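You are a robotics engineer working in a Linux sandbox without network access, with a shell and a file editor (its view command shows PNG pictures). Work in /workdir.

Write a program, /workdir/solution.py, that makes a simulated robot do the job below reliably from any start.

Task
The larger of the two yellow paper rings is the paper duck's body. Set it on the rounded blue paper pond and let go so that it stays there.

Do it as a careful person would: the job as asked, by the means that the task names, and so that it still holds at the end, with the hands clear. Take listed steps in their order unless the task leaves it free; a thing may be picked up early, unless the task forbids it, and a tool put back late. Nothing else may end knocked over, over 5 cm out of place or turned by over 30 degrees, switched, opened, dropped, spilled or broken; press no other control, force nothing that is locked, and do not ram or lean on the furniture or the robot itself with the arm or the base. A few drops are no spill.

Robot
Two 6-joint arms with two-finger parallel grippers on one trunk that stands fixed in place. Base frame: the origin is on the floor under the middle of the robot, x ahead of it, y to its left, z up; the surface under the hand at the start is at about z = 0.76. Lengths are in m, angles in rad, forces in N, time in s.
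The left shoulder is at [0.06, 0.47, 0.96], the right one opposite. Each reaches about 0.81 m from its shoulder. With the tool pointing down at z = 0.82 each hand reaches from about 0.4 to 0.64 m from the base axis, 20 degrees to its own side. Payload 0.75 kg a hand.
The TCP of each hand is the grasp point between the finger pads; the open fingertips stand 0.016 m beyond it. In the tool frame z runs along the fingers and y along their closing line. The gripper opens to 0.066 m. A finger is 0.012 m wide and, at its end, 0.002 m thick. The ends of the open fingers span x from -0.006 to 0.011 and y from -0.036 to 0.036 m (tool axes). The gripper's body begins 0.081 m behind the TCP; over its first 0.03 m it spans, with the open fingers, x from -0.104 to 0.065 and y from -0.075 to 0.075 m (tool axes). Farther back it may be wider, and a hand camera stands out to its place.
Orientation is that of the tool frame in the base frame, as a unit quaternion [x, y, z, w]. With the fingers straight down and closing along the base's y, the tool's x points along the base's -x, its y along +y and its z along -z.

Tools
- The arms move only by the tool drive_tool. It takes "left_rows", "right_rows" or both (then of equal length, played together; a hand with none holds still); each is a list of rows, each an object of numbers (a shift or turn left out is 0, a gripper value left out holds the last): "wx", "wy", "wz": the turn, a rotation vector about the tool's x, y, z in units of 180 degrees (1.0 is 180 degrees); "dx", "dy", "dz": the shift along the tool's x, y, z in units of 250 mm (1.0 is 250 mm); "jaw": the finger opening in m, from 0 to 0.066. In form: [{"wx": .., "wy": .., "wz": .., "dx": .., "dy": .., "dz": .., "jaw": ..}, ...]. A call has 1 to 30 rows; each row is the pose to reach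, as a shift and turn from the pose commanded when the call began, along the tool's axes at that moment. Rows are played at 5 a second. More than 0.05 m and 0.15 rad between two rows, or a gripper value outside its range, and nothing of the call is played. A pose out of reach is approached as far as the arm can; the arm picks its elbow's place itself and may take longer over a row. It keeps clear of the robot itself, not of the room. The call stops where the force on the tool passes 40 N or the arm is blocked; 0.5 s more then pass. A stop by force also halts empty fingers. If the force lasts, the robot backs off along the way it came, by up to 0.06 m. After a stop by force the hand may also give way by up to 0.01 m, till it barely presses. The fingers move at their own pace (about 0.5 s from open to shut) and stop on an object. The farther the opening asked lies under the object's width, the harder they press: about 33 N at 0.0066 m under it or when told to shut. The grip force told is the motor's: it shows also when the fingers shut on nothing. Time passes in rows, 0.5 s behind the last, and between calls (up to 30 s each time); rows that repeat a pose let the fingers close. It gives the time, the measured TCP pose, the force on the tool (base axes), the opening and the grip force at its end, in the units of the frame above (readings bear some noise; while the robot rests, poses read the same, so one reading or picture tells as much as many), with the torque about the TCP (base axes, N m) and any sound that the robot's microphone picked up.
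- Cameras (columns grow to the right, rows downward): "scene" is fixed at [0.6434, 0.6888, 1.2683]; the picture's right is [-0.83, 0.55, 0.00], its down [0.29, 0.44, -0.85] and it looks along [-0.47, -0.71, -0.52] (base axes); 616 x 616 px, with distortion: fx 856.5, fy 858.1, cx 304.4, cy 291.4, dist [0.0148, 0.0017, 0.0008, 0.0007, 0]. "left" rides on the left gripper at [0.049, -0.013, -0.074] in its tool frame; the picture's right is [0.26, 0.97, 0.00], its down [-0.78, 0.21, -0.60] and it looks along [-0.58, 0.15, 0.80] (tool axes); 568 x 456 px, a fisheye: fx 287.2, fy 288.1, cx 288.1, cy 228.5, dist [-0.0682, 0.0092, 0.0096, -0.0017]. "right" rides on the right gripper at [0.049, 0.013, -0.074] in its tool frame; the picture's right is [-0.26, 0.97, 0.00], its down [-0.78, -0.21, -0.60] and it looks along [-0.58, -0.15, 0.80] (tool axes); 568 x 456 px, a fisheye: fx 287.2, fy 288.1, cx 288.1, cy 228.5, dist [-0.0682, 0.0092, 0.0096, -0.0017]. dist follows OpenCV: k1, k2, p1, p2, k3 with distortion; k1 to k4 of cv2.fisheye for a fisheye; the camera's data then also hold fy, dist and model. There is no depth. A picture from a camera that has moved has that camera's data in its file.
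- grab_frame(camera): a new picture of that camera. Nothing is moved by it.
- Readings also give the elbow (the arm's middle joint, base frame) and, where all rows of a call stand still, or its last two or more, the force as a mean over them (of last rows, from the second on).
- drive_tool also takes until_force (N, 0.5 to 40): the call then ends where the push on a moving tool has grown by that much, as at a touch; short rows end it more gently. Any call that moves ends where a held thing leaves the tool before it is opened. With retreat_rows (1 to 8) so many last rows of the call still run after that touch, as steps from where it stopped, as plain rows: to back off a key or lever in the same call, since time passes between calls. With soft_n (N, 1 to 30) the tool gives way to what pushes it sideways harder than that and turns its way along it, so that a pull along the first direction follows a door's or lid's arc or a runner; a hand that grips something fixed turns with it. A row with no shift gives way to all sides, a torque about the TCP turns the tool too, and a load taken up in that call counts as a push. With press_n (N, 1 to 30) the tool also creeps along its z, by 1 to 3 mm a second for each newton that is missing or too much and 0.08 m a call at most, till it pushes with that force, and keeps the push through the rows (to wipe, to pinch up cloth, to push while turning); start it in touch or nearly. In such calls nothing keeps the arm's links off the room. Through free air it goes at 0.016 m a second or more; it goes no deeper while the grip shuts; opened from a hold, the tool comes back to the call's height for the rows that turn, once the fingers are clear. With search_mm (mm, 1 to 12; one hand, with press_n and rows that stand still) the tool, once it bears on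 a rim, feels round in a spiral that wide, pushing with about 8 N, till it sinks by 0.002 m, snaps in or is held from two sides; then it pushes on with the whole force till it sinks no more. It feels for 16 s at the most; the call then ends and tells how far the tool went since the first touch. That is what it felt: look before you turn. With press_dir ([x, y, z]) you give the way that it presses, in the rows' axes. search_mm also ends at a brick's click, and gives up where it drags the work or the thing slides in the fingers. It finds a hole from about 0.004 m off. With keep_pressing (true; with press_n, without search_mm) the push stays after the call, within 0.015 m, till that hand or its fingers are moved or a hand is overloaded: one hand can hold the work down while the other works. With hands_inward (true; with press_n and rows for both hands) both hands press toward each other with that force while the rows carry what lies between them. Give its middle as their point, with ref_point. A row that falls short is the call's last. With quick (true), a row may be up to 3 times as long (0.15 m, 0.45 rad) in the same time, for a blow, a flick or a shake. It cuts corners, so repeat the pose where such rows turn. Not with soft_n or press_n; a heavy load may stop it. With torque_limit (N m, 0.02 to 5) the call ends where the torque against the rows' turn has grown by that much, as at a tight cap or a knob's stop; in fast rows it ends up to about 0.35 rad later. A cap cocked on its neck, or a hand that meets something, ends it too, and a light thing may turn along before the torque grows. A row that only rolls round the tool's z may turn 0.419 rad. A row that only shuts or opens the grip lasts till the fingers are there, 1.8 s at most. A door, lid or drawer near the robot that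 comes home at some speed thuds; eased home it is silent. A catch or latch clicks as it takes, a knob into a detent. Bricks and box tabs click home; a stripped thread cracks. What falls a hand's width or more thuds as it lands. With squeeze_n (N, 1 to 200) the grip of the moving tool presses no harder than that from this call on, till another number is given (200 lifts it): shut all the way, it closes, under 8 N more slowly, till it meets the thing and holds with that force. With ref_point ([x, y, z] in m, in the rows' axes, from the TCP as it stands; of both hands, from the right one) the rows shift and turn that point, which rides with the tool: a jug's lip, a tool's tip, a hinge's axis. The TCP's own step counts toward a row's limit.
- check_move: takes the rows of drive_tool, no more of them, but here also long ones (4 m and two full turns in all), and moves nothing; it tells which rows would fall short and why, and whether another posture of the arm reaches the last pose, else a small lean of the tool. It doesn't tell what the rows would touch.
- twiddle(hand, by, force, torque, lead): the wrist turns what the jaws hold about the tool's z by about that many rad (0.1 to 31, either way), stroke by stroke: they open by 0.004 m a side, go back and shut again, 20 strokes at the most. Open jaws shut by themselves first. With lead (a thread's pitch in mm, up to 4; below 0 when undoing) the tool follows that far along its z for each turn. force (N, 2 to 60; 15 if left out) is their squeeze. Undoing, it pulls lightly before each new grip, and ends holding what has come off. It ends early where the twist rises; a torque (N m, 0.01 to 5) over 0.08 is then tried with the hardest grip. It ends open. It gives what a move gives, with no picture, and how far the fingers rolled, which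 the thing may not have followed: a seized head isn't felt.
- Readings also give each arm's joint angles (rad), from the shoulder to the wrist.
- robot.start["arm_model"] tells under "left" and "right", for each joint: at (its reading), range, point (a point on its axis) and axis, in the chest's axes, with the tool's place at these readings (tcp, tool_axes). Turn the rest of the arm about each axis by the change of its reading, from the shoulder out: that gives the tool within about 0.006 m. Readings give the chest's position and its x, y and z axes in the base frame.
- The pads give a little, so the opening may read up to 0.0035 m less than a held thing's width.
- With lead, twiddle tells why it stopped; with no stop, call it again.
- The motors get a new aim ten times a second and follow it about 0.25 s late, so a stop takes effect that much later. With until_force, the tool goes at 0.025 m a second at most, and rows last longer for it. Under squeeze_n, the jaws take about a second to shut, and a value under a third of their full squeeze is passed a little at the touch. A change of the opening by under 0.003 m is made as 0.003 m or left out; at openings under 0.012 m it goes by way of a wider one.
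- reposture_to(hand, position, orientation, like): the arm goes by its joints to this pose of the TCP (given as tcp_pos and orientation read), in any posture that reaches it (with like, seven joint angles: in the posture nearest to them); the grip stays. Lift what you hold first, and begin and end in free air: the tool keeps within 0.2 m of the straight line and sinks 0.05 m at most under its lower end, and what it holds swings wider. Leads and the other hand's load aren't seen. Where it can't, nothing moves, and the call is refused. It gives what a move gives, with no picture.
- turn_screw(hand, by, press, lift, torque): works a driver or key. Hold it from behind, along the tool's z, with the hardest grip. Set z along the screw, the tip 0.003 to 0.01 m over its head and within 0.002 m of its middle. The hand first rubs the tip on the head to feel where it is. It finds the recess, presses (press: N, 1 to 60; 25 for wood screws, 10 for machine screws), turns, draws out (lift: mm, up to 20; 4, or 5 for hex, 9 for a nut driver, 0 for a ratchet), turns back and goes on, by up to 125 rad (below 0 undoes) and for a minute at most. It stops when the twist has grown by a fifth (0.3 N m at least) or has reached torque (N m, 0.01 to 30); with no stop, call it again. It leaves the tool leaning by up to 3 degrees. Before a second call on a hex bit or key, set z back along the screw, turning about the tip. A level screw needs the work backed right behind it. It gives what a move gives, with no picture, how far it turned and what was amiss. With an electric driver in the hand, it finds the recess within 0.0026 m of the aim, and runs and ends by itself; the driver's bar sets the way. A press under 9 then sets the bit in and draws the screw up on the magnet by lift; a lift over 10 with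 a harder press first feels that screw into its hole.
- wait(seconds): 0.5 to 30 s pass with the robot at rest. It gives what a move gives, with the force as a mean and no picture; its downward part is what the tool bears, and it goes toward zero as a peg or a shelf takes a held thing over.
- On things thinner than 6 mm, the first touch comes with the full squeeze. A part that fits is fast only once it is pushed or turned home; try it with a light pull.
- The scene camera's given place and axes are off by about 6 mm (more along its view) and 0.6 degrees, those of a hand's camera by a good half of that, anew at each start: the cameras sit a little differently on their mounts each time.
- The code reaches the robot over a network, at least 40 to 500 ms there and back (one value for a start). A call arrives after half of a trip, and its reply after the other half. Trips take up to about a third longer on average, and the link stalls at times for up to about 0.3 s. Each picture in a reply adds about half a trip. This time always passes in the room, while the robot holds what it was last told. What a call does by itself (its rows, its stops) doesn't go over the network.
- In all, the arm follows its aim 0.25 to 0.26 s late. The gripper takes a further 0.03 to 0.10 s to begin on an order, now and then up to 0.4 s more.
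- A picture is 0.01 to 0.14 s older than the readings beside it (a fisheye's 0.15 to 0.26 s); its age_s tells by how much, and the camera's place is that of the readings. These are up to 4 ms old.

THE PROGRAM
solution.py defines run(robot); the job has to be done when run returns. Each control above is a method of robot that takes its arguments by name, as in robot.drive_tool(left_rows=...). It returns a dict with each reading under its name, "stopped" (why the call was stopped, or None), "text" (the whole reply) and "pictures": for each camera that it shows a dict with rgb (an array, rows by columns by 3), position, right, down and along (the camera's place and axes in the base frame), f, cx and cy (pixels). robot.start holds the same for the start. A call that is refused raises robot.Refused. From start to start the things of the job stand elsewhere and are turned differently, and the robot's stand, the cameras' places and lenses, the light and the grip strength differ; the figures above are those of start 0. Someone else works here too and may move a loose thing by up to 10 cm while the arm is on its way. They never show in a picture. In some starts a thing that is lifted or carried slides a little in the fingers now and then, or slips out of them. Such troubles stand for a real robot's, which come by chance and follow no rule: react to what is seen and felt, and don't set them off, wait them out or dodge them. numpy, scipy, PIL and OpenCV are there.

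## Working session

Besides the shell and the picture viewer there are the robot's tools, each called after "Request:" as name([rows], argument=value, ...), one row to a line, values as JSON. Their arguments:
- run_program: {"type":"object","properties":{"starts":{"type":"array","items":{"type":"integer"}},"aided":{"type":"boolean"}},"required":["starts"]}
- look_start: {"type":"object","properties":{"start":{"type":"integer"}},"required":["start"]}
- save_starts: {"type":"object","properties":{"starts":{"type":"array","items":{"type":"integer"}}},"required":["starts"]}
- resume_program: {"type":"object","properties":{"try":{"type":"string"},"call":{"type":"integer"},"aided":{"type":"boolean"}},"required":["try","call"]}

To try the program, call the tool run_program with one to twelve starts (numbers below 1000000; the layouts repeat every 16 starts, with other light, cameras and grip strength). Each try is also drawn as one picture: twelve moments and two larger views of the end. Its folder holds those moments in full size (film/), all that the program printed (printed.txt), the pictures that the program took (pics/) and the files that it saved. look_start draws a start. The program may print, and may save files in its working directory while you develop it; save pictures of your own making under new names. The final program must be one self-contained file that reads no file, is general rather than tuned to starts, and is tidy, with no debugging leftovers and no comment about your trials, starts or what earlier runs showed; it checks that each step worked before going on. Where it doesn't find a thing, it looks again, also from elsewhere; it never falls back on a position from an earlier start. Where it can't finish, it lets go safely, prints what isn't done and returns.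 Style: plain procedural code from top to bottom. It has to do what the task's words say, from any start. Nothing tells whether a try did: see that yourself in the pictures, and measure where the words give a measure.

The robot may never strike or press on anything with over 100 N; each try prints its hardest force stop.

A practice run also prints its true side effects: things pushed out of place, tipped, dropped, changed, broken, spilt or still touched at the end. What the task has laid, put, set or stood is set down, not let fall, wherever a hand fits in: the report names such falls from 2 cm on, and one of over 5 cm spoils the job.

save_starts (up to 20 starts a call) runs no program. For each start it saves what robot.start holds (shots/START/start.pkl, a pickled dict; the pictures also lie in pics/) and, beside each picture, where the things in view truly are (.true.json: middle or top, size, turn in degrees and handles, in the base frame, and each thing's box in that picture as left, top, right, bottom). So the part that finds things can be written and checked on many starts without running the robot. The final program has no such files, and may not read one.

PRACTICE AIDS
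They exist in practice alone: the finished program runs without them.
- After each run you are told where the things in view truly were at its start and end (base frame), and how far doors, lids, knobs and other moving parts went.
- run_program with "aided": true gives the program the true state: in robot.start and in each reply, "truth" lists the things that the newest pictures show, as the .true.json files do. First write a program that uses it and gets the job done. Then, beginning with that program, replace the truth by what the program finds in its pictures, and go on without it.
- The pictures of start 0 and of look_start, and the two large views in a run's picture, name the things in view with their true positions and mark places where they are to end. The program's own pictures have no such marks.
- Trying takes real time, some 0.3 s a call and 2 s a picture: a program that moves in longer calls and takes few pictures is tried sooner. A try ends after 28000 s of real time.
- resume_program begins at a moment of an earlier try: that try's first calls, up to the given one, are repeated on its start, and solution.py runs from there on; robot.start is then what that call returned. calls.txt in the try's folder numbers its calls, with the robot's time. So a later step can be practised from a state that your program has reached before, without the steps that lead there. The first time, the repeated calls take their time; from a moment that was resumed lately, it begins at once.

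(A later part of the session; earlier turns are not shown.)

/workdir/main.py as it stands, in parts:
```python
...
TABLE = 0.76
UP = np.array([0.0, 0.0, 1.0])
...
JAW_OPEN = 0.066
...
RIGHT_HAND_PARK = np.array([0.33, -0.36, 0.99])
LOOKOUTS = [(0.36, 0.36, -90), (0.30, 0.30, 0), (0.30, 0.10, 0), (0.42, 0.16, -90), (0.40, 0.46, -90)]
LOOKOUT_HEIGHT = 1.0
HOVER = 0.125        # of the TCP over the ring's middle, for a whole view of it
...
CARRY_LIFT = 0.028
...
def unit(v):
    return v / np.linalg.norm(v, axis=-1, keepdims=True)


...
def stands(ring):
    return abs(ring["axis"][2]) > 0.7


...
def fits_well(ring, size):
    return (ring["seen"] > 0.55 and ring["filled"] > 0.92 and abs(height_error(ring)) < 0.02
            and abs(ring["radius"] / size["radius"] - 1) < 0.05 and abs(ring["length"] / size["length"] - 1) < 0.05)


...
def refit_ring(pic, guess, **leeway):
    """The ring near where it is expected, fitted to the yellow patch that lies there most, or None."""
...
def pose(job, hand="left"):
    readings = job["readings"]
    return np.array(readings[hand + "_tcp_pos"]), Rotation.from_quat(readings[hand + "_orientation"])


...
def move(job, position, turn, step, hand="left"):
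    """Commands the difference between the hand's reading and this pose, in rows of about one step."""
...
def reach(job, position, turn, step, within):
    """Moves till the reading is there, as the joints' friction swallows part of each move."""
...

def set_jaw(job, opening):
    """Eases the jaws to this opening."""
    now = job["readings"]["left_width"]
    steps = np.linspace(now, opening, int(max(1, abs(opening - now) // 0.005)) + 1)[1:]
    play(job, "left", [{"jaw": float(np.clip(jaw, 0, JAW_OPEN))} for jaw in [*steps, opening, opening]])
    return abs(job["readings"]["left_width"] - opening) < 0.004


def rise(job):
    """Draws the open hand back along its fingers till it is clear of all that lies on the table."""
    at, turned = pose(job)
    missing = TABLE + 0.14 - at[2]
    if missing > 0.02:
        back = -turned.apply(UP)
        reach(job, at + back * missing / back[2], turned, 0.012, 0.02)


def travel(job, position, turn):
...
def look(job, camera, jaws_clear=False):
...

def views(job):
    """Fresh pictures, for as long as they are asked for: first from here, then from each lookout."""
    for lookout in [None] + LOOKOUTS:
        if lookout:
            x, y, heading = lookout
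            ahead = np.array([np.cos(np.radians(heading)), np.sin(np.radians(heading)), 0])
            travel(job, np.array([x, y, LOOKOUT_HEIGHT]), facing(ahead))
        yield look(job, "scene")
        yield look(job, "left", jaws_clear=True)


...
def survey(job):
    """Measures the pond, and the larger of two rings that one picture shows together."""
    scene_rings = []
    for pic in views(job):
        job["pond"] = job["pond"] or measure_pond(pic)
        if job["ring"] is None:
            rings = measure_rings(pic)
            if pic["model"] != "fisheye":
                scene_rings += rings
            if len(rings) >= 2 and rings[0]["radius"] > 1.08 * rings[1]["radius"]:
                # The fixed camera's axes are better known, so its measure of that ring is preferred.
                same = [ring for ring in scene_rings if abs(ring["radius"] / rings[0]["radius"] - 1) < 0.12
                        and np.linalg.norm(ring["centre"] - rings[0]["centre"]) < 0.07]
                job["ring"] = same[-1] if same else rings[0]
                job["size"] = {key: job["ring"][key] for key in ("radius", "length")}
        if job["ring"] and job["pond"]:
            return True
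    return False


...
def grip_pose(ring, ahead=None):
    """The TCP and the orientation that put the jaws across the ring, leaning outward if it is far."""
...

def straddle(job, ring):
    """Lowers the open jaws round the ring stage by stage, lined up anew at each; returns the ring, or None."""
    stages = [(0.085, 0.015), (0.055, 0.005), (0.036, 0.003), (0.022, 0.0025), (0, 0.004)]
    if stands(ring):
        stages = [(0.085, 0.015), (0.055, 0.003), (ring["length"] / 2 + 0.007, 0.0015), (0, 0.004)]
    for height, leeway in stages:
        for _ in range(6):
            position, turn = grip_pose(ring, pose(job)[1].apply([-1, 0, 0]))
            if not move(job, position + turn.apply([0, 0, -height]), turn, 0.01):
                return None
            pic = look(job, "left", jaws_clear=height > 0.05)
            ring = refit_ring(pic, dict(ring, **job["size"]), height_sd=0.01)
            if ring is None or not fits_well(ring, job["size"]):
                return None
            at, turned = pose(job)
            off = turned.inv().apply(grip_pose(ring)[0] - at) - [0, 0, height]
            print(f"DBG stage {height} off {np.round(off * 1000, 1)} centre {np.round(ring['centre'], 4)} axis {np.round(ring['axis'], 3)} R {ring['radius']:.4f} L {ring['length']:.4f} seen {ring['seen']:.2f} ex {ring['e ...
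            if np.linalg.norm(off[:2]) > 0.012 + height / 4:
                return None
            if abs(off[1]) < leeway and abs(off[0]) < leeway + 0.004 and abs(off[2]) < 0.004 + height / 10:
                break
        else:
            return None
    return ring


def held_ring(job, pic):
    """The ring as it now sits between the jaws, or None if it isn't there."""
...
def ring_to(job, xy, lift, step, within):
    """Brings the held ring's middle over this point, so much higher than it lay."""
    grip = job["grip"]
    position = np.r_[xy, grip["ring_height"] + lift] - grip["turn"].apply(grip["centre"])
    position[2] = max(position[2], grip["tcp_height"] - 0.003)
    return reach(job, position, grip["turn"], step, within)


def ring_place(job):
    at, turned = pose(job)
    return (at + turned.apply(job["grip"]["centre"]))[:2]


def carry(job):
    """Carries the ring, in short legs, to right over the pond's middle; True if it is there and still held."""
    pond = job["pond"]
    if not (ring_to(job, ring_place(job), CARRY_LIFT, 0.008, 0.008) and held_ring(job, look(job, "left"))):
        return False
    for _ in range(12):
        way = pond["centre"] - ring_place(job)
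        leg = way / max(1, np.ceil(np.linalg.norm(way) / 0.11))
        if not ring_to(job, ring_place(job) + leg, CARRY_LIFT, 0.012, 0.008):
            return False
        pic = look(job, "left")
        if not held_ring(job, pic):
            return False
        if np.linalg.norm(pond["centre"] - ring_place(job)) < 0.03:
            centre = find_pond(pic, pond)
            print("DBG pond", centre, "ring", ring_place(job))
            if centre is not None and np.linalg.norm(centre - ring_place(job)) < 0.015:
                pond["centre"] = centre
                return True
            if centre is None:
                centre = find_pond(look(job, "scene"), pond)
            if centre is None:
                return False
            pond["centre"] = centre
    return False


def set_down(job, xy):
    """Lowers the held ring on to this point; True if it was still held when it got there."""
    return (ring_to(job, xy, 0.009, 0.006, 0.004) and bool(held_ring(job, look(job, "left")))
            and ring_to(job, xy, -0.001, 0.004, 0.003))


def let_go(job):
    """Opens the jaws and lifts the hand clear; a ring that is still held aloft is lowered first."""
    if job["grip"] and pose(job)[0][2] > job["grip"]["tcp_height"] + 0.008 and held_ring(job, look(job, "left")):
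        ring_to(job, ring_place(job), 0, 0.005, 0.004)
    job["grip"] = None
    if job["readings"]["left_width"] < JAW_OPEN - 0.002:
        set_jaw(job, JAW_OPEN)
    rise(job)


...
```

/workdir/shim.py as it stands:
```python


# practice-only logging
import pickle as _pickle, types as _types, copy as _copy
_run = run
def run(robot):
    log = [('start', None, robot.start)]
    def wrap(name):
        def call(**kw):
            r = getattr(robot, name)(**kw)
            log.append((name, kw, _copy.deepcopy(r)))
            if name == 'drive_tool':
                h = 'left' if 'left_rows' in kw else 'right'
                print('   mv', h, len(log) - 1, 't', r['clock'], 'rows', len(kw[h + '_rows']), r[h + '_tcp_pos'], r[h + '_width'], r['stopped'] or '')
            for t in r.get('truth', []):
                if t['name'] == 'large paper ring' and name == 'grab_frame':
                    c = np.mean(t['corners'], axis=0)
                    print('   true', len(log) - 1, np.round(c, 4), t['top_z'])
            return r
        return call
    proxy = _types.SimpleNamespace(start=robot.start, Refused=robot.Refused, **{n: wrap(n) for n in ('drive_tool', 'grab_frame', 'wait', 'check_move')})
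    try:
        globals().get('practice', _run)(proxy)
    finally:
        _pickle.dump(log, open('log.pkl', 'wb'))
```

Request:
run_program(starts=[1,3,14], aided=true)

```text
start 1: the program ran to its end; ended at 104 s after 67 calls; force stops 0; side effects: none; picture: runs/005_start1/film.png
truly, at the start (base frame, m): large paper ring middle [0.363, 0.07, 0.786], its own corners [[0.368, 0.041, 0.762], [0.355, 0.043, 0.76], [0.361, 0.099, 0.76], [0.375, 0.097, 0.762]], 33% lying open; blue paper pond middle [0.375, 0.27, 0.76], its own corners [[0.32, 0.23, 0.76], [0.423, 0.228, 0.76], [0.42, 0.315, 0.76], [0.318, 0.306, 0.76]], 100% lying open; eraser middle [0.28, 0.002, 0.766], turned -90.0 degrees; small paper ring middle [0.343, -0.08, 0.78], its own corners [[0.349, -0.108, 0.762], [0.336, -0.107, 0.76], [0.341, -0.052, 0.76], [0.354, -0.054, 0.762]], 33% lying open; short paper strip middle [0.67, 0.285, 0.76], its own corners [[0.59, 0.262, 0.76], [0.748, 0.253, 0.76], [0.75, 0.308, 0.76], [0.593, 0.316, 0.76]], 100% lying open; yellow paper sheet middle [0.698, -0.037, 0.76], its own corners [[0.61, 0.067, 0.76], [0.594, -0.122, 0.76], [0.783, -0.14, 0.76], [0.804, 0.046, 0.76]], 100% lying open; steel ruler middle [0.708, -0.089, 0.76], turned 177.0 degrees; long paper strip middle [0.67, 0.195, 0.76], its own corners [[0.573, 0.162, 0.76], [0.77, 0.173, 0.76], [0.767, 0.227, 0.76], [0.57, 0.217, 0.76]], 100% lying open
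truly, at the end (base frame, m): large paper ring middle [0.37, 0.276, 0.786], its own corners [[0.384, 0.246, 0.766], [0.372, 0.247, 0.76], [0.377, 0.303, 0.76], [0.39, 0.302, 0.766]], 33% lying open; blue paper pond middle [0.369, 0.273, 0.76], its own corners [[0.314, 0.233, 0.76], [0.417, 0.232, 0.76], [0.415, 0.318, 0.76], [0.312, 0.31, 0.76]], 100% lying open; eraser middle [0.28, 0.002, 0.766], turned -90.0 degrees; short paper strip middle [0.67, 0.285, 0.76], its own corners [[0.59, 0.262, 0.76], [0.748, 0.253, 0.76], [0.75, 0.308, 0.76], [0.593, 0.316, 0.76]], 100% lying open; long paper strip middle [0.67, 0.195, 0.76], its own corners [[0.573, 0.162, 0.76], [0.77, 0.173, 0.76], [0.767, 0.227, 0.76], [0.57, 0.217, 0.76]], 100% lying open; small paper ring middle [0.343, -0.08, 0.78], its own corners [[0.349, -0.108, 0.762], [0.336, -0.107, 0.76], [0.341, -0.052, 0.76], [0.354, -0.054, 0.762]], 33% lying open; glue bottle middle [0.686, -0.399, 0.772], turned -107.0 degrees; paper beak middle [0.535, -0.665, 0.761], its own corners [[0.524, -0.651, 0.761], [0.531, -0.682, 0.761], [0.546, -0.679, 0.761], [0.539, -0.648, 0.761]], 100% lying open; pencil middle [0.679, -0.488, 0.764], turned 128.0 degrees; orange paper sheet middle [0.7, -0.267, 0.76], its own corners [[0.588, -0.129, 0.76], [0.537, -0.332, 0.76], [0.812, -0.406, 0.76], [0.861, -0.199, 0.76]], 100% lying open
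.3572 0.2759 0.7863] axis [0.141 0.99  0.014] R 0.0289 L 0.0567 seen 0.85 ex 1.00 fill 0.99
   mv left 46 t 72.7 rows 4 [0.3561, 0.2764, 0.7868] 0.066 
   true 47 [0.3565 0.2725 0.789 ] 0.818
DBG stage 0 off [-0.7  2.4 -1.7] centre [0.3584 0.2753 0.7865] axis [0.135 0.99  0.025] R 0.0289 L 0.0567 seen 0.69 ex 1.00 fill 1.00
   mv left 48 t 75.6 rows 5 [0.3555, 0.2774, 0.7854] 0.0471 
   true 49 [0.3542 0.273  0.7923] 0.825
DBG held [-0.6  0.1 -3.5] axis [ 1.   -0.    0.04] seen 0.60 overlap 0.97 filled 0.99 tcp [0.3555 0.2774 0.7854]
   mv left 50 t 78.1 rows 5 [0.3502, 0.2812, 0.8027] 0.0471 
   mv left 51 t 79.6 rows 3 [0.3543, 0.2781, 0.8119] 0.0471 
   true 52 [0.3535 0.274  0.8192] 0.852
DBG held [-1.1  0.7 -4.1] axis [1.   0.   0.01] seen 0.69 overlap 0.99 filled 0.99 tcp [0.3543 0.2781 0.8119]
   mv left 53 t 81.9 rows 4 [0.3892, 0.2724, 0.8242] 0.0471 
   mv left 54 t 83.4 rows 3 [0.3861, 0.2756, 0.8134] 0.0471 
   true 55 [0.385 0.272 0.822] 0.853
DBG held [-0.8  0.9 -3.9] axis [ 1.   -0.    0.02] seen 0.69 overlap 0.99 filled 0.99 tcp [0.3861 0.2756 0.8134]
DBG pond [0.36796027 0.27821104] ring [0.38688439 0.27466978]
   mv left 56 t 85.7 rows 3 [0.3683, 0.2811, 0.8026] 0.0471 
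   mv left 57 t 87.0 rows 2 [0.3671, 0.2775, 0.8138] 0.0471 
   true 58 [0.366  0.2735 0.8225] 0.854
DBG held [-0.8  0.8 -3.8] axis [1.   0.   0.01] seen 0.72 overlap 0.99 filled 0.99 tcp [0.3671 0.2775 0.8138]
DBG pond [0.36734306 0.27892196] ring [0.36775609 0.276647  ]
   mv left 59 t 89.6 rows 5 [0.3693, 0.2771, 0.8066] 0.0471 
   mv left 60 t 91.3 rows 4 [0.3655, 0.2802, 0.7926] 0.0471 
   true 61 [0.3642 0.276  0.8015] 0.832
DBG held [-0.6  0.8 -4.6] axis [ 1.    0.   -0.04] seen 0.55 overlap 0.99 filled 0.98 tcp [0.3655 0.2802 0.7926]
   mv left 62 t 93.6 rows 4 [0.3653, 0.2806, 0.7837] 0.0472 
   mv left 63 t 95.9 rows 5 [0.3652, 0.2805, 0.7836] 0.066 
   mv left 64 t 99.0 rows 11 [0.362, 0.2834, 0.8867] 0.066 
   true 66 [0.3692 0.276  0.789 ] 0.818
DBG check radial None [0.38031604 0.27851919]
   true 67 [0.3692 0.276  0.789 ] 0.818
DBG check fisheye (array([0.36663311, 0.2787364 , 0.78493249]), np.float64(0.88)) [0.36435584 0.27836862]
the ring lies 2 mm from the pond's middle
DBG mount [[5.9, -1.4, -0.7], [6.1, -1.2, -1.5], [6.2, -1.7, -2.4], [6.2, -2.4, -0.1], [6.0, -1.6, -1.0], [5.8, -1.4, -1.3], [6.3, -1.2, -1.9], [6.0, -2.0, -0.5]] {'radius': np.float64(0.029017680773385915), 'length': np.float64(0.05666665905913214)}
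done: the large ring rests on the pond

start 3: the program ran to its end; ended at 51 s after 40 calls; force stops 0; side effects: none; picture: runs/005_start3/film.png
truly, at the start (base frame, m): large paper ring middle [0.363, 0.12, 0.786], its own corners [[0.368, 0.091, 0.762], [0.355, 0.093, 0.76], [0.361, 0.149, 0.76], [0.375, 0.147, 0.762]], 33% lying open; blue paper pond middle [0.375, 0.32, 0.76], its own corners [[0.32, 0.28, 0.76], [0.423, 0.278, 0.76], [0.42, 0.365, 0.76], [0.317, 0.356, 0.76]], 100% lying open; small paper ring middle [0.343, -0.03, 0.78], its own corners [[0.349, -0.058, 0.762], [0.336, -0.056, 0.76], [0.341, -0.002, 0.76], [0.354, -0.003, 0.762]], 33% lying open; eraser middle [0.43, 0.2, 0.766], turned -90.0 degrees; yellow paper sheet middle [0.698, 0.013, 0.76], its own corners [[0.61, 0.117, 0.76], [0.594, -0.072, 0.76], [0.783, -0.089, 0.76], [0.804, 0.096, 0.76]], 100% lying open; steel ruler middle [0.708, -0.039, 0.76], turned 177.0 degrees; short paper strip middle [0.67, 0.335, 0.76], its own corners [[0.59, 0.312, 0.76], [0.747, 0.303, 0.76], [0.75, 0.358, 0.76], [0.593, 0.367, 0.76]], 100% lying open; long paper strip middle [0.67, 0.245, 0.76], its own corners [[0.573, 0.212, 0.76], [0.77, 0.223, 0.76], [0.767, 0.278, 0.76], [0.57, 0.267, 0.76]], 100% lying open
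truly, at the end (base frame, m): large paper ring middle [0.362, 0.325, 0.786], its own corners [[0.376, 0.295, 0.767], [0.363, 0.296, 0.76], [0.37, 0.352, 0.76], [0.382, 0.351, 0.767]], 33% lying open; blue paper pond middle [0.374, 0.32, 0.76], its own corners [[0.319, 0.28, 0.76], [0.423, 0.278, 0.76], [0.42, 0.365, 0.76], [0.317, 0.356, 0.76]], 100% lying open; eraser middle [0.43, 0.2, 0.766], turned -90.0 degrees; short paper strip middle [0.67, 0.335, 0.76], its own corners [[0.59, 0.312, 0.76], [0.747, 0.303, 0.76], [0.75, 0.358, 0.76], [0.593, 0.367, 0.76]], 100% lying open; long paper strip middle [0.67, 0.245, 0.76], its own corners [[0.573, 0.212, 0.76], [0.77, 0.223, 0.76], [0.767, 0.278, 0.76], [0.57, 0.267, 0.76]], 100% lying open; small paper ring middle [0.343, -0.03, 0.78], its own corners [[0.349, -0.058, 0.762], [0.336, -0.056, 0.76], [0.341, -0.002, 0.76], [0.354, -0.003, 0.762]], 33% lying open; glue bottle middle [0.686, -0.349, 0.772], turned -107.0 degrees; pencil middle [0.679, -0.437, 0.764], turned 128.0 degrees; clear cap middle [0.712, -0.394, 0.766], turned -110.0 degrees
en 0.83 ex 0.66 fill 0.99
   mv left 18 t 19.4 rows 2 [0.3636, 0.1288, 0.7866] 0.066 
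   true 19 [0.3625 0.1205 0.789 ] 0.818
DBG stage 0 off [-2.3  2.  -2.2] centre [0.3653 0.1262 0.7868] axis [0.125 0.992 0.033] R 0.0290 L 0.0569 seen 0.79 ex 0.80 fill 0.99
   mv left 20 t 21.5 rows 5 [0.3639, 0.1285, 0.7866] 0.048 
   true 21 [0.3608 0.12   0.7925] 0.825
DBG held [-2.3 -0.  -3.6] axis [ 1.   -0.   -0.03] seen 0.68 overlap 0.98 filled 0.99 tcp [0.3639 0.1285 0.7866]
   mv left 22 t 23.3 rows 5 [0.361, 0.1315, 0.795] 0.048 
   mv left 23 t 24.7 rows 4 [0.3652, 0.1271, 0.8151] 0.048 
   true 24 [0.362 0.119 0.821] 0.854
DBG held [-2.3 -0.2 -4.4] axis [ 1.   -0.   -0.03] seen 0.62 overlap 0.99 filled 0.99 tcp [0.3652 0.1271 0.8151]
   mv left 25 t 27.5 rows 10 [0.3632, 0.2205, 0.8225] 0.048 
   mv left 26 t 28.5 rows 2 [0.3639, 0.2225, 0.8194] 0.048 
   true 27 [0.362  0.2155 0.8255] 0.858
DBG held [-1.5 -0.1 -3.7] axis [ 1.   -0.   -0.03] seen 0.70 overlap 0.98 filled 0.99 tcp [0.3639 0.2225 0.8194]
   mv left 28 t 31.3 rows 10 [0.3604, 0.3172, 0.81] 0.048 
   true 29 [0.36  0.312 0.816] 0.849
DBG held [-2.2  0.1 -3. ] axis [ 1.   -0.01 -0.02] seen 0.67 overlap 0.98 filled 0.99 tcp [0.3604 0.3172 0.81  ]
DBG pond [0.37115353 0.32536581] ring [0.36024509 0.31496065]
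   mv left 30 t 32.9 rows 3 [0.3688, 0.3285, 0.8142] 0.048 
   true 31 [0.3682 0.323  0.82  ] 0.853
DBG held [-2.6  0.4 -2.7] axis [ 1.   -0.   -0.01] seen 0.67 overlap 0.98 filled 0.99 tcp [0.3688 0.3285 0.8142]
DBG pond [0.37139106 0.32476225] ring [0.36883504 0.3258288 ]
   mv left 32 t 34.6 rows 4 [0.3774, 0.3253, 0.8081] 0.048 
   mv left 33 t 36.0 rows 4 [0.3729, 0.3286, 0.7968] 0.048 
   true 34 [0.3725 0.3232 0.8023] 0.835
DBG held [-2.2 -0.1 -3.5] axis [ 1.   -0.   -0.08] seen 0.61 overlap 0.99 filled 0.98 tcp [0.3729 0.3286 0.7968]
   mv left 35 t 37.6 rows 4 [0.3714, 0.3288, 0.7856] 0.048 
   mv left 36 t 45.0 rows 5 [0.3712, 0.3288, 0.7853] 0.066 
   mv left 37 t 47.8 rows 11 [0.3668, 0.3278, 0.8879] 0.066 
   true 39 [0.3612 0.3252 0.789 ] 0.818
DBG check radial None [0.36853788 0.31878418]
   true 40 [0.3612 0.3252 0.789 ] 0.818
DBG check fisheye (array([0.35769573, 0.32937284, 0.78563314]), np.float64(0.99)) [0.36838564 0.32599307]
the ring lies 11 mm from the pond's middle
DBG mount [[-0.8, 0.7, 5.2], [-0.7, 1.1, 5.1], [-0.6, 0.9, 4.8], [-0.3, 0.8, 5.8]] {'radius': np.float64(0.029116490416956103), 'length': np.float64(0.05684291573218998)}
done: the large ring rests on the pond

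start 14: the program ran to its end; ended at 58 s after 45 calls; force stops 0; side effects: none; picture: runs/005_start14/film.png
truly, at the start (base frame, m): large paper ring middle [0.363, 0.02, 0.786], its own corners [[0.368, -0.009, 0.762], [0.355, -0.007, 0.76], [0.361, 0.049, 0.76], [0.375, 0.047, 0.762]], 33% lying open; blue paper pond middle [0.375, 0.22, 0.76], its own corners [[0.32, 0.18, 0.76], [0.423, 0.178, 0.76], [0.42, 0.265, 0.76], [0.317, 0.256, 0.76]], 100% lying open; small paper ring middle [0.343, -0.13, 0.78], its own corners [[0.349, -0.158, 0.762], [0.336, -0.157, 0.76], [0.341, -0.102, 0.76], [0.354, -0.104, 0.762]], 33% lying open; eraser middle [0.234, 0.1, 0.766], turned -90.0 degrees; short paper strip middle [0.67, 0.235, 0.76], its own corners [[0.59, 0.212, 0.76], [0.747, 0.203, 0.76], [0.75, 0.258, 0.76], [0.593, 0.266, 0.76]], 100% lying open; long paper strip middle [0.67, 0.145, 0.76], its own corners [[0.573, 0.112, 0.76], [0.77, 0.123, 0.76], [0.767, 0.177, 0.76], [0.57, 0.167, 0.76]], 100% lying open; yellow paper sheet middle [0.698, -0.087, 0.76], its own corners [[0.61, 0.017, 0.76], [0.594, -0.172, 0.76], [0.783, -0.19, 0.76], [0.804, -0.004, 0.76]], 100% lying open
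truly, at the end (base frame, m): large paper ring middle [0.377, 0.215, 0.786], its own corners [[0.377, 0.186, 0.761], [0.363, 0.188, 0.762], [0.371, 0.244, 0.762], [0.384, 0.242, 0.761]], 34% lying open; blue paper pond middle [0.375, 0.22, 0.76], its own corners [[0.32, 0.18, 0.76], [0.423, 0.178, 0.76], [0.42, 0.265, 0.76], [0.317, 0.256, 0.76]], 100% lying open; eraser middle [0.234, 0.1, 0.766], turned -90.0 degrees; small paper ring middle [0.343, -0.13, 0.78], its own corners [[0.349, -0.158, 0.762], [0.336, -0.157, 0.76], [0.341, -0.102, 0.76], [0.354, -0.104, 0.762]], 33% lying open; short paper strip middle [0.67, 0.235, 0.76], its own corners [[0.59, 0.212, 0.76], [0.747, 0.203, 0.76], [0.75, 0.258, 0.76], [0.593, 0.266, 0.76]], 100% lying open; long paper strip middle [0.67, 0.145, 0.76], its own corners [[0.573, 0.112, 0.76], [0.77, 0.123, 0.76], [0.767, 0.177, 0.76], [0.57, 0.167, 0.76]], 100% lying open; glue bottle middle [0.686, -0.449, 0.772], turned -107.0 degrees; orange paper sheet middle [0.7, -0.317, 0.76], its own corners [[0.588, -0.179, 0.76], [0.537, -0.382, 0.76], [0.812, -0.456, 0.76], [0.861, -0.249, 0.76]], 100% lying open
een 1.00 ex 1.00 fill 0.99
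   mv left 23 t 31.5 rows 3 [0.3585, 0.0155, 0.8135] 0.0661 
   true 24 [0.3625 0.0202 0.789 ] 0.818
DBG stage 0.022 off [ 0.2 -0.1  0. ] centre [0.3583 0.0157 0.7895] axis [ 0.002  0.999 -0.039] R 0.0288 L 0.0560 seen 0.98 ex 1.00 fill 0.99
   mv left 25 t 33.0 rows 4 [0.3612, 0.0115, 0.7953] 0.0661 
   true 26 [0.3625 0.0205 0.789 ] 0.818
DBG stage 0 off [ 5.  -2.9  4. ] centre [0.3583 0.0164 0.7892] axis [-0.002  0.999 -0.042] R 0.0287 L 0.0560 seen 0.84 ex 0.99 fill 0.99
   mv left 27 t 35.5 rows 5 [0.3617, 0.0128, 0.7937] 0.0473 
   true 28 [0.366  0.0202 0.7922] 0.826
DBG held [4.9 0.2 1.2] axis [ 1.   -0.    0.05] seen 0.66 overlap 0.94 filled 0.99 tcp [0.3617 0.0128 0.7937]
   mv left 29 t 37.3 rows 5 [0.3567, 0.0205, 0.7963] 0.0473 
   mv left 30 t 38.9 rows 5 [0.3602, 0.0131, 0.8183] 0.0473 
   true 31 [0.3643 0.0208 0.8165] 0.851
DBG held [4.4 0.4 0.3] axis [1.   0.   0.07] seen 0.54 overlap 0.98 filled 0.99 tcp [0.3602 0.0131 0.8183]
   mv left 32 t 41.7 rows 10 [0.3677, 0.106, 0.8335] 0.0473 
   mv left 33 t 42.9 rows 3 [0.3681, 0.111, 0.8285] 0.0473 
   true 34 [0.3718 0.1188 0.8282] 0.861
DBG held [4.3 0.2 1.9] axis [1.   0.   0.05] seen 0.71 overlap 0.97 filled 0.99 tcp [0.3681 0.111  0.8285]
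   mv left 35 t 45.7 rows 10 [0.3731, 0.2102, 0.8183] 0.0473 
   true 36 [0.376  0.2175 0.819 ] 0.851
DBG held [4.7 0.2 2. ] axis [ 1.   -0.    0.06] seen 0.69 overlap 0.99 filled 0.99 tcp [0.3731 0.2102 0.8183]
DBG pond [0.37220212 0.21354473] ring [0.37327895 0.21484927]
   mv left 37 t 47.5 rows 4 [0.3782, 0.2066, 0.8163] 0.0473 
   mv left 38 t 48.9 rows 4 [0.3732, 0.2099, 0.805] 0.0473 
   true 39 [0.376  0.2175 0.8055] 0.838
DBG held [5.1 0.4 2.3] axis [ 1.   -0.01  0.04] seen 0.54 overlap 0.98 filled 0.99 tcp [0.3732 0.2099 0.805 ]
   mv left 40 t 50.5 rows 4 [0.3707, 0.209, 0.7943] 0.0473 
   mv left 41 t 52.1 rows 5 [0.3691, 0.2093, 0.7929] 0.0661 
   mv left 42 t 54.7 rows 10 [0.3653, 0.2136, 0.8831] 0.0661 
   true 44 [0.377 0.215 0.789] 0.818
DBG check radial None [0.37475237 0.21462359]
   true 45 [0.377 0.215 0.789] 0.818
DBG check fisheye (array([0.37354107, 0.20572819, 0.78751945]), np.float64(0.89)) [0.37045905 0.2090328 ]
the ring lies 5 mm from the pond's middle
DBG mount [[-5.7, 0.7, 6.4], [-4.9, -0.2, 3.5], [-5.6, -0.1, 3.7], [-5.4, 0.2, 3.2], [-5.7, -0.4, 3.0], [-5.1, 0.1, 4.1]] {'radius': np.float64(0.028925544403160437), 'length': np.float64(0.05591795075218839)}
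done: the large ring rests on the pond
```

```bash
cd /workdir; head -72 runs/005_start1/printed.txt | grep -v "mv right" | cut -c1-150
```

```text
   true 2 [0.3623 0.0702 0.789 ] 0.818
   mv left 3 t 9.8 rows 15 [0.3725, 0.0918, 0.9144] 0.066 
   true 4 [0.3623 0.0702 0.789 ] 0.818
   mv left 5 t 13.0 rows 6 [0.3633, 0.0767, 0.8767] 0.066 
   true 6 [0.3623 0.0702 0.789 ] 0.818
DBG stage 0.085 off [-0.5 -0.1  5.2] centre [0.3632 0.0765 0.7845] axis [0.138 0.99  0.025] R 0.0290 L 0.0566 seen 1.00 ex 1.00 fill 0.99
   mv left 7 t 15.6 rows 5 [0.3641, 0.0743, 0.8428] 0.066 
   true 8 [0.3623 0.0702 0.789 ] 0.818
DBG stage 0.055 off [ 2.3 -0.1  1. ] centre [0.3645 0.0763 0.7848] axis [0.137 0.99  0.03 ] R 0.0290 L 0.0566 seen 1.00 ex 1.00 fill 0.99
   mv left 9 t 17.9 rows 4 [0.365, 0.0768, 0.8219] 0.066 
   true 10 [0.3623 0.0702 0.789 ] 0.818
DBG stage 0.036 off [-0.5  0.1 -1.5] centre [0.3651 0.0761 0.7854] axis [0.14  0.99  0.029] R 0.0289 L 0.0567 seen 1.00 ex 1.00 fill 0.99
   mv left 11 t 20.0 rows 3 [0.3639, 0.0783, 0.8068] 0.066 
   true 12 [0.3625 0.0702 0.789 ] 0.818
DBG stage 0.022 off [-2.5  2.3 -2.9] centre [0.3656 0.0757 0.7856] axis [0.138 0.99  0.029] R 0.0288 L 0.0567 seen 0.95 ex 1.00 fill 0.99
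   mv left 13 t 22.1 rows 3 [0.367, 0.0757, 0.7892] 0.066 
   true 14 [0.3625 0.0702 0.789 ] 0.818
DBG stage 0 off [ 0.1 -0.7  1.5] centre [0.3663 0.0759 0.7857] axis [0.135 0.99  0.034] R 0.0289 L 0.0567 seen 0.73 ex 0.61 fill 0.99
   mv left 15 t 25.0 rows 5 [0.3672, 0.0754, 0.7874] 0.0471 
   true 16 [0.3638 0.07   0.792 ] 0.825
DBG held [ 0.3  0.6 -1.9] axis [ 1.    0.02 -0.03] seen 0.58 overlap 0.96 filled 0.98 tcp [0.3672 0.0754 0.7874]
   mv left 17 t 27.5 rows 5 [0.3602, 0.082, 0.7936] 0.0471 
   mv left 18 t 29.2 rows 4 [0.3669, 0.0735, 0.8146] 0.0471 
   true 19 [0.3638 0.0685 0.8195] 0.852
DBG held [-0.4  0.7 -1.5] axis [ 1.    0.01 -0.03] seen 0.59 overlap 0.98 filled 0.99 tcp [0.3669 0.0735 0.8146]
   mv left 20 t 32.7 rows 10 [0.3796, 0.1704, 0.8261] 0.0471 
   mv left 21 t 34.0 rows 2 [0.3774, 0.1727, 0.8224] 0.0471 
   true 22 [0.3752 0.1688 0.8265] 0.859
DBG held [-0.2  0.4 -0.9] axis [ 1.    0.01 -0.02] seen 0.67 overlap 0.98 filled 0.99 tcp [0.3774 0.1727 0.8224]
   mv left 23 t 37.5 rows 10 [0.3841, 0.276, 0.8127] 0.0471 
   true 24 [0.3832 0.273  0.816 ] 0.849
DBG held [-0.5  1.1 -0.7] axis [ 1.    0.01 -0.02] seen 0.66 overlap 0.97 filled 0.99 tcp [0.3841 0.276  0.8127]
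DBG pond [0.37353763 0.27453645] ring [0.38511796 0.27533765]
   mv left 25 t 40.3 rows 5 [0.3749, 0.275, 0.8021] 0.0471 
   mv left 26 t 41.8 rows 2 [0.3732, 0.2748, 0.8016] 0.0471 
   mv left 27 t 43.0 rows 2 [0.3734, 0.2744, 0.8011] 0.0471 
   true 28 [0.3723 0.271  0.804 ] 0.837
DBG held [-0.2  1.  -0.3] axis [ 1.    0.01 -0.03] seen 0.62 overlap 0.99 filled 0.99 tcp [0.3734 0.2744 0.8011]
   mv left 29 t 45.6 rows 5 [0.3735, 0.2744, 0.789] 0.0471 
   mv left 30 t 48.1 rows 5 [0.3732, 0.2741, 0.7888] 0.066 
   mv left 31 t 51.2 rows 11 [0.3654, 0.2779, 0.8846] 0.066 
   true 33 [0.3565 0.2725 0.789 ] 0.818
DBG check radial None [0.38621984 0.27488333]
   true 34 [0.3565 0.2725 0.789 ] 0.818
DBG check fisheye (array([0.35397157, 0.27550959, 0.78515507]), np.float64(0.92)) [0.37048763 0.27510902]
the ring lies 17 mm from the pond's middle
the ring isn't set on the pond yet; looking again
   true 35 [0.3565 0.2725 0.789 ] 0.818
   mv left 36 t 59.1 rows 3 [0.3602, 0.2857, 0.9163] 0.066 
   true 37 [0.3565 0.2725 0.789 ] 0.818
   mv left 38 t 63.3 rows 6 [0.3537, 0.2781, 0.8822] 0.066 
   true 39 [0.3565 0.2725 0.789 ] 0.818
DBG stage 0.085 off [-1.1 -1.6 11.1] centre [0.3544 0.2756 0.7841] axis [0.141 0.99  0.02 ] R 0.0289 L 0.0567 seen 0.89 ex 1.00 fill 0.98
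   mv left 40 t 66.1 rows 6 [0.3553, 0.2761, 0.8402] 0.066 
   true 41 [0.3565 0.2725 0.789 ] 0.818
DBG stage 0.055 off [-0.5  1.2 -2.4] centre [0.356  0.2757 0.7856] axis [0.14  0.99  0.017] R 0.0289 L 0.0567 seen 0.87 ex 1.00 fill 0.99
   mv left 42 t 68.3 rows 3 [0.3578, 0.2741, 0.8245] 0.066 
   true 43 [0.3565 0.2725 0.789 ] 0.818
DBG stage 0.036 off [ 1.5 -1.6  0.4] centre [0.3565 0.2758 0.7861] axis [0.143 0.99  0.015] R 0.0289 L 0.0567 seen 0.86 ex 1.00 fill 1.00
   mv left 44 t 70.4 rows 3 [0.3561, 0.275, 0.8102] 0.066 
   true 45 [0.3565 0.2725 0.789 ] 0.818
DBG stage 0.022 off [ 1.1  0.8 -0.1] centre [0.3572 0.2759 0.7863] axis [0.141 0.99  0.014] R 0.0289 L 0.0567 seen 0.85 ex 1.00 fill 0.99
   mv left 46 t 72.7 rows 4 [0.3561, 0.2764, 0.7868] 0.066 
   true 47 [0.3565 0.2725 0.789 ] 0.818
DBG stage 0 off [-0.7  2.4 -1.7] centre [0.3584 0.2753 0.7865] axis [0.135 0.99  0.025] R 0.0289 L 0.0567 seen 0.69 ex 1.00 fill 1.00
   mv left 48 t 75.6 rows 5 [0.3555, 0.2774, 0.7854] 0.0471 
   true 49 [0.3542 0.273  0.7923] 0.825
DBG held [-0.6  0.1 -3.5] axis [ 1.   -0.    0.04] seen 0.60 overlap 0.97 filled 0.99 tcp [0.3555 0.2774 0.7854]
   mv left 50 t 78.1 rows 5 [0.3502, 0.2812, 0.8027] 0.0471 
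   mv left 51 t 79.6 rows 3 [0.3543, 0.2781, 0.8119] 0.0471 
   true 52 [0.3535 0.274  0.8192] 0.852
```

```bash
cd /workdir; cat > jt.py <<'E'
import pickle,sys,numpy as np
from scipy.spatial.transform import Rotation as Rot
from scipy.optimize import least_squares
def fk(m,q):
    R=Rot.identity(); t=np.zeros(3)
    for a,p,q0,qi in zip(m['axis'],m['point'],m['at'],q):
        r=Rot.from_rotvec(np.array(a)*(qi-q0)); t=t+R.apply(np.array(p)-r.apply(p)); R=R*r
    return R.apply(m['tcp'])+t+[0,0,0.96], R*Rot.from_matrix(np.array(m['tool_axes']).T)
def ik(m,p,R,q):
    def f(x):
        a,b=fk(m,x); return np.r_[a-p,0.3*(b*R.inv()).as_rotvec(),x[2]]
    return least_squares(f,q).x
if __name__=='__main__':
  L=pickle.load(open(sys.argv[1]+'/log.pkl','rb')); s=L[0][2]; m=s['arm_model']['left']
  p=np.array(s['left_tcp_pos']); R=Rot.from_quat(s['left_orientation']); ql=np.array(s['left_joint angles'])
  for i,(n,kw,r) in enumerate(L):
    if n=='drive_tool' and 'left_rows' in kw:
        w=kw['left_rows'][-1]
        p=p+R.apply([w.get(k,0)*0.25 for k in('dx','dy','dz')]); R=R*Rot.from_rotvec([w.get(k,0)*np.pi for k in('wx','wy','wz')])
        q=np.array(r['left_joint angles']); qc=ik(m,p,R,q); J=[0,1,3,4,5,6]
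        print(f'{i:3d}',' '.join(f'{x:6.0f}' for x in (q-ql)[J]*1000),'| lag',' '.join(f'{x:5.0f}' for x in (qc-q)[J]*1000),'|',np.round(np.array(r['left_tcp_pos'])*1000).astype(int)); ql=q
E
python3 jt.py runs/005_start1 | head -20; echo; python3 jt.py runs/005_start14
```

```text
  3    564    668   -552    -10   -128  -1104 | lag    -3     5   -13     9     9   -12 | [372  92 914]
  5     30     63     25      8    -84    -13 | lag    -0     2     7    10   -13    -9 | [363  77 877]
  7      0     47     36      4    -94     -1 | lag    -1     3    13     8   -11    -7 | [364  74 843]
  9     -4     30     27      0    -52     -6 | lag     1     4     3     7    -0     2 | [365  77 822]
 11     -2     29      0      0    -14      0 | lag     4     1     2     5    -7     5 | [364  78 807]
 13      2     34      1     -5    -51     13 | lag     4     3     5     7    -8    -2 | [367  76 789]
 15      0      1      5     -4    -10      1 | lag     4     2    -0    11     2    -3 | [367  75 787]
 17      2     -7    -10      5     70     -1 | lag     0   -35   -12    11     6    -6 | [360  82 794]
 18      0    -29    -24     -1     12      0 | lag    -2   -41    -4    11    -3    -8 | [367  74 815]
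 20   -161   -213    349      6   -156   -168 | lag    -3   -33     9    15    -9    -9 | [380 170 826]
 21     -2     -2     17     -1    -15      5 | lag    -0   -17    10     9   -10    -6 | [377 173 822]
 23   -214   -110    237      5   -103   -221 | lag     1   -27     7     2    -4    -1 | [384 276 813]
 25     19     -3     53     -9    -73     26 | lag     4   -15     9    -0    -4     6 | [375 275 802]
 26      5      0      3     -5      1     10 | lag     2    -3     7     5    -5    -1 | [373 275 802]
 27      0      1      0      0     -3      0 | lag     1     7     6     8    -6    -8 | [373 274 801]
 29      0     33      0      0    -28      0 | lag     0     9     7    11    -5   -13 | [374 274 789]
 30      0      0      2      4     -2     -5 | lag     0     9     5     7    -3    -8 | [373 274 789]
 31      2   -211    -78      1    330      0 | lag    -1   -21   -13     5     4    -6 | [365 278 885]
 36    -10   -103     19      0     37    -19 | lag    -8   -23     9     5    -0   -12 | [360 286 916]
 38     27     46     71      0   -133     26 | lag     2    14     2     4    -1    -1 | [354 278 882]

  4   -151    -44   -157      2    215  -1719 | lag    -2   -16   -14    -3     8    -4 | [358 360 991]
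  7    270    -83     38    -21     40   1841 | lag     4   -11    -2    -1     5     2 | [ 303  300 1005]
 10    375    440   -539      7     75    372 | lag     1    16   -28     8    10     1 | [ 298  105 1003]
 13    -26    446   -438      5     12  -1716 | lag    -3     1    -7     8     2    -8 | [364  28 915]
 15     21     70     -7      4    -76    124 | lag     4     3     1    10    -8     2 | [360  10 879]
 17      7     26     54      0    -89     16 | lag     2    -3    23    12   -14    -1 | [357   8 849]
 19      0      4     79      0    -76      5 | lag    -2     6    -5    15     7    -6 | [353  14 824]
 21    -10      5    -16      8     25     -9 | lag    -2     5    -6     9    -4    -4 | [356  18 826]
 23      0     23      0     -3    -32     -5 | lag     1     3    -2     5    -9    -0 | [358  16 814]
 25      0     31      3      0    -54      0 | lag     2     3    12     3    -5     3 | [361  12 795]
 27     -2      0      6     -5     -5      2 | lag     4     3     6     8    -0     1 | [362  13 794]
 29      0      0     -7      0     58      0 | lag     2   -38    -6    12     3    -2 | [357  20 796]
 30      0    -33    -14      6      8     -2 | lag     1   -41   -11    11     1    -6 | [360  13 818]
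 32   -126   -277    462     14   -214   -140 | lag    -2   -28     2     8    -4    -6 | [368 106 834]
 33     -3      0     19     -7    -19      4 | lag    -2   -10    -1     2     0    -1 | [368 111 828]
 35   -170   -142    297     -1   -126   -170 | lag    -4   -23    -1     4     3    -5 | [373 210 818]
 37     -1      0      9      0    -49      0 | lag     2     3     9     3    -3    -0 | [378 207 816]
 38      1     21     12      1    -10      0 | lag     5     9     4     4     3     4 | [373 210 805]
 40      6     25      2      0    -16      9 | lag     4    13     0     6     0    -3 | [371 209 794]
 41      1      3      0      2      3      0 | lag     3    10     0     4    -3    -3 | [369 209 793]
 42     -3   -171    -84     -2    295      2 | lag     3   -27   -10     2     4    -2 | [365 214 883]
```

```bash
cd /workdir; cat > ed.py <<'E'
class Ed:
    def __init__(s,f='main.py'): s.f=f; s.s=open(f).read()
    def rep(s,a,b):
        assert s.s.count(a)==1,(s.s.count(a),a)
        s.s=s.s.replace(a,b)
    def func(s,name,new):
        i=s.s.index('\ndef '+name+'(')+1; j=s.s.find('\n\n\n',i)
        j=len(s.s) if j<0 else j
        s.s=s.s[:i]+new.strip('\n')+(s.s[j:] or '\n')
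    def save(s): open(s.f,'w').write(s.s)
E
python3 - <<'E'
from ed import Ed
e=Ed()
e.rep('LOOKOUTS = [(0.36, 0.36, -90), (0.30, 0.30, 0), (0.30, 0.10, 0), (0.42, 0.16, -90), (0.40, 0.46, -90)]',
 'LOOKOUTS = [(0.35, 0.13, 0), (0.35, 0.33, 0), (0.38, 0.18, -90), (0.28, 0.05, -45), (0.44, 0.2, 0), (0.40, 0.44, -90)]')
e.rep('def set_jaw(','''def creep(job, position, turn):
    """Follows a straight line closely.

    Where the arm reverses, its shoulder sticks longer than its wrist and a long move swings the
    fingers aside. So the moves stay short, each one corrected, till the hand follows them.
    """
    line = unit(position - pose(job)[0])
    stride = 0.005
    for _ in range(24):
        left = (position - pose(job)[0]) @ line
        if left < 0.0015:
            return True
        if not move(job, position - line * max(0, left - stride), turn, max(0.004, stride / 3)):
            return False
        gained = left - (position - pose(job)[0]) @ line
        stride = min(2 * stride, 0.04) if gained > 0.7 * stride else 0.005
    return False


def set_jaw(''')
e.func('rise','''
def rise(job):
    """Draws the open hand back along its fingers till it is clear of all that lies on the table."""
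    at, turned = pose(job)
    missing = TABLE + 0.14 - at[2]
    if missing > 0.03:
        back = -turned.apply(UP)
        creep(job, at + back * missing / back[2], turned)
''')
e.func('straddle','''
def straddle(job, ring):
    """Lowers the open jaws round the ring stage by stage, lined up anew at each; returns the ring, or None."""
    stages = [(0.085, 0.015), (0.055, 0.005), (0.037, 0.003), (0.024, 0.002), (0.012, 0.004), (0, 0.005)]
    if stands(ring):
        stages = [(0.085, 0.015), (0.06, 0.003), (ring["length"] / 2 + 0.021, 0.0015), (0.025, 0.004), (0, 0.005)]
    now = HOVER
    for height, leeway in stages:
        for _ in range(7):
            position, turn = grip_pose(ring, pose(job)[1].apply([-1, 0, 0]))
            if not move(job, position - turn.apply(UP) * np.clip(now, 0, height), turn, 0.004 + height / 8):
                return None
            pic = look(job, "left", jaws_clear=height > 0.05)
            ring = refit_ring(pic, dict(ring, **job["size"]), height_sd=0.01)
            if ring is None or not fits_well(ring, job["size"]):
                return None
            at, turned = pose(job)
            along, aside, now = turned.inv().apply(grip_pose(ring)[0] - at)
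            print(f"DBG stage {height} off {along * 1000:.1f} {aside * 1000:.1f} {now * 1000:.1f} centre {np.round(ring['centre'], 4)} axis {np.round(ring['axis'], 3)} seen {ring['seen']:.2f} ex {ring['explains']:.2f} fill {ring['filled']:.2f}")
            if np.hypot(along, aside) > 0.014 + height / 4:
                return None
            if abs(aside) < leeway and abs(along) < leeway + 0.004 and now < 0.003 + 1.2 * height:
                break
        else:
            return None
    return ring
''')
e.func('ring_to','''
def carrying_position(job, xy, lift):
    """The TCP that has the held ring's middle over this point, so much higher than it lay."""
    grip = job["grip"]
    position = np.r_[xy, grip["ring_height"] + lift] - grip["turn"].apply(grip["centre"])
    position[2] = max(position[2], grip["tcp_height"] - 0.003)
    return position
''')
e.rep('''    pond = job["pond"]
    if not (ring_to(job, ring_place(job), CARRY_LIFT, 0.008, 0.008) and held_ring(job, look(job, "left"))):
        return False
''','''    pond, turn = job["pond"], job["grip"]["turn"]
    if not (creep(job, carrying_position(job, ring_place(job), CARRY_LIFT), turn) and held_ring(job, look(job, "left"))):
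        return False
''')
e.rep('''if not ring_to(job, ring_place(job) + leg, CARRY_LIFT, 0.012, 0.008):''','''if not reach(job, carrying_position(job, ring_place(job) + leg, CARRY_LIFT), turn, 0.012, 0.008):''')
e.rep('''    return (ring_to(job, xy, 0.009, 0.006, 0.004) and bool(held_ring(job, look(job, "left")))
            and ring_to(job, xy, -0.001, 0.004, 0.003))''','''    turn = job["grip"]["turn"]
    return (reach(job, carrying_position(job, xy, 0.011), turn, 0.006, 0.004)
            and bool(held_ring(job, look(job, "left"))) and creep(job, carrying_position(job, xy, -0.001), turn))''')
e.rep('ring_to(job, ring_place(job), 0, 0.005, 0.004)','creep(job, carrying_position(job, ring_place(job), 0), job["grip"]["turn"])')
e.rep('''        set_jaw(job, JAW_OPEN)
''','''        print("DBG before opening", look(job, "left") and "")
        set_jaw(job, JAW_OPEN)
        print("DBG opened", look(job, "left") and "")
''')
e.rep('''        yield look(job, "scene")
        yield look(job, "left", jaws_clear=True)''','''        for camera in cameras:
            yield look(job, camera, jaws_clear=True)''')
e.rep('def views(job):','def views(job, cameras=("left", "scene")):')
e.rep('''    scene_rings = []
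    for pic in views(job):''','''    scene_rings = []
    for pic in views(job, ("scene", "left")):''')
e.save()
e=Ed('shim.py')
e.rep('_run = run\n','''_run = run
_dbg = open('dbg.txt', 'w')
import builtins as _b
def print(*a):
    _b.print(*a, file=_dbg, flush=True)
    if not str(a[0]).startswith(('DBG', '   ')): _b.print(*a)
''')
e.rep("np.round(c, 4), t['top_z'])","np.round(c, 4), t['top_z'], 'seam', [k[2] for k in t['own_corners']], [u['centre'][:2] for u in r['truth'] if 'pond' in u['name']])")
e.save()
E
cat main.py shim.py > solution.py; python3 -c "import solution"; rm -f dbg.txt
```

```text
(no output)
```

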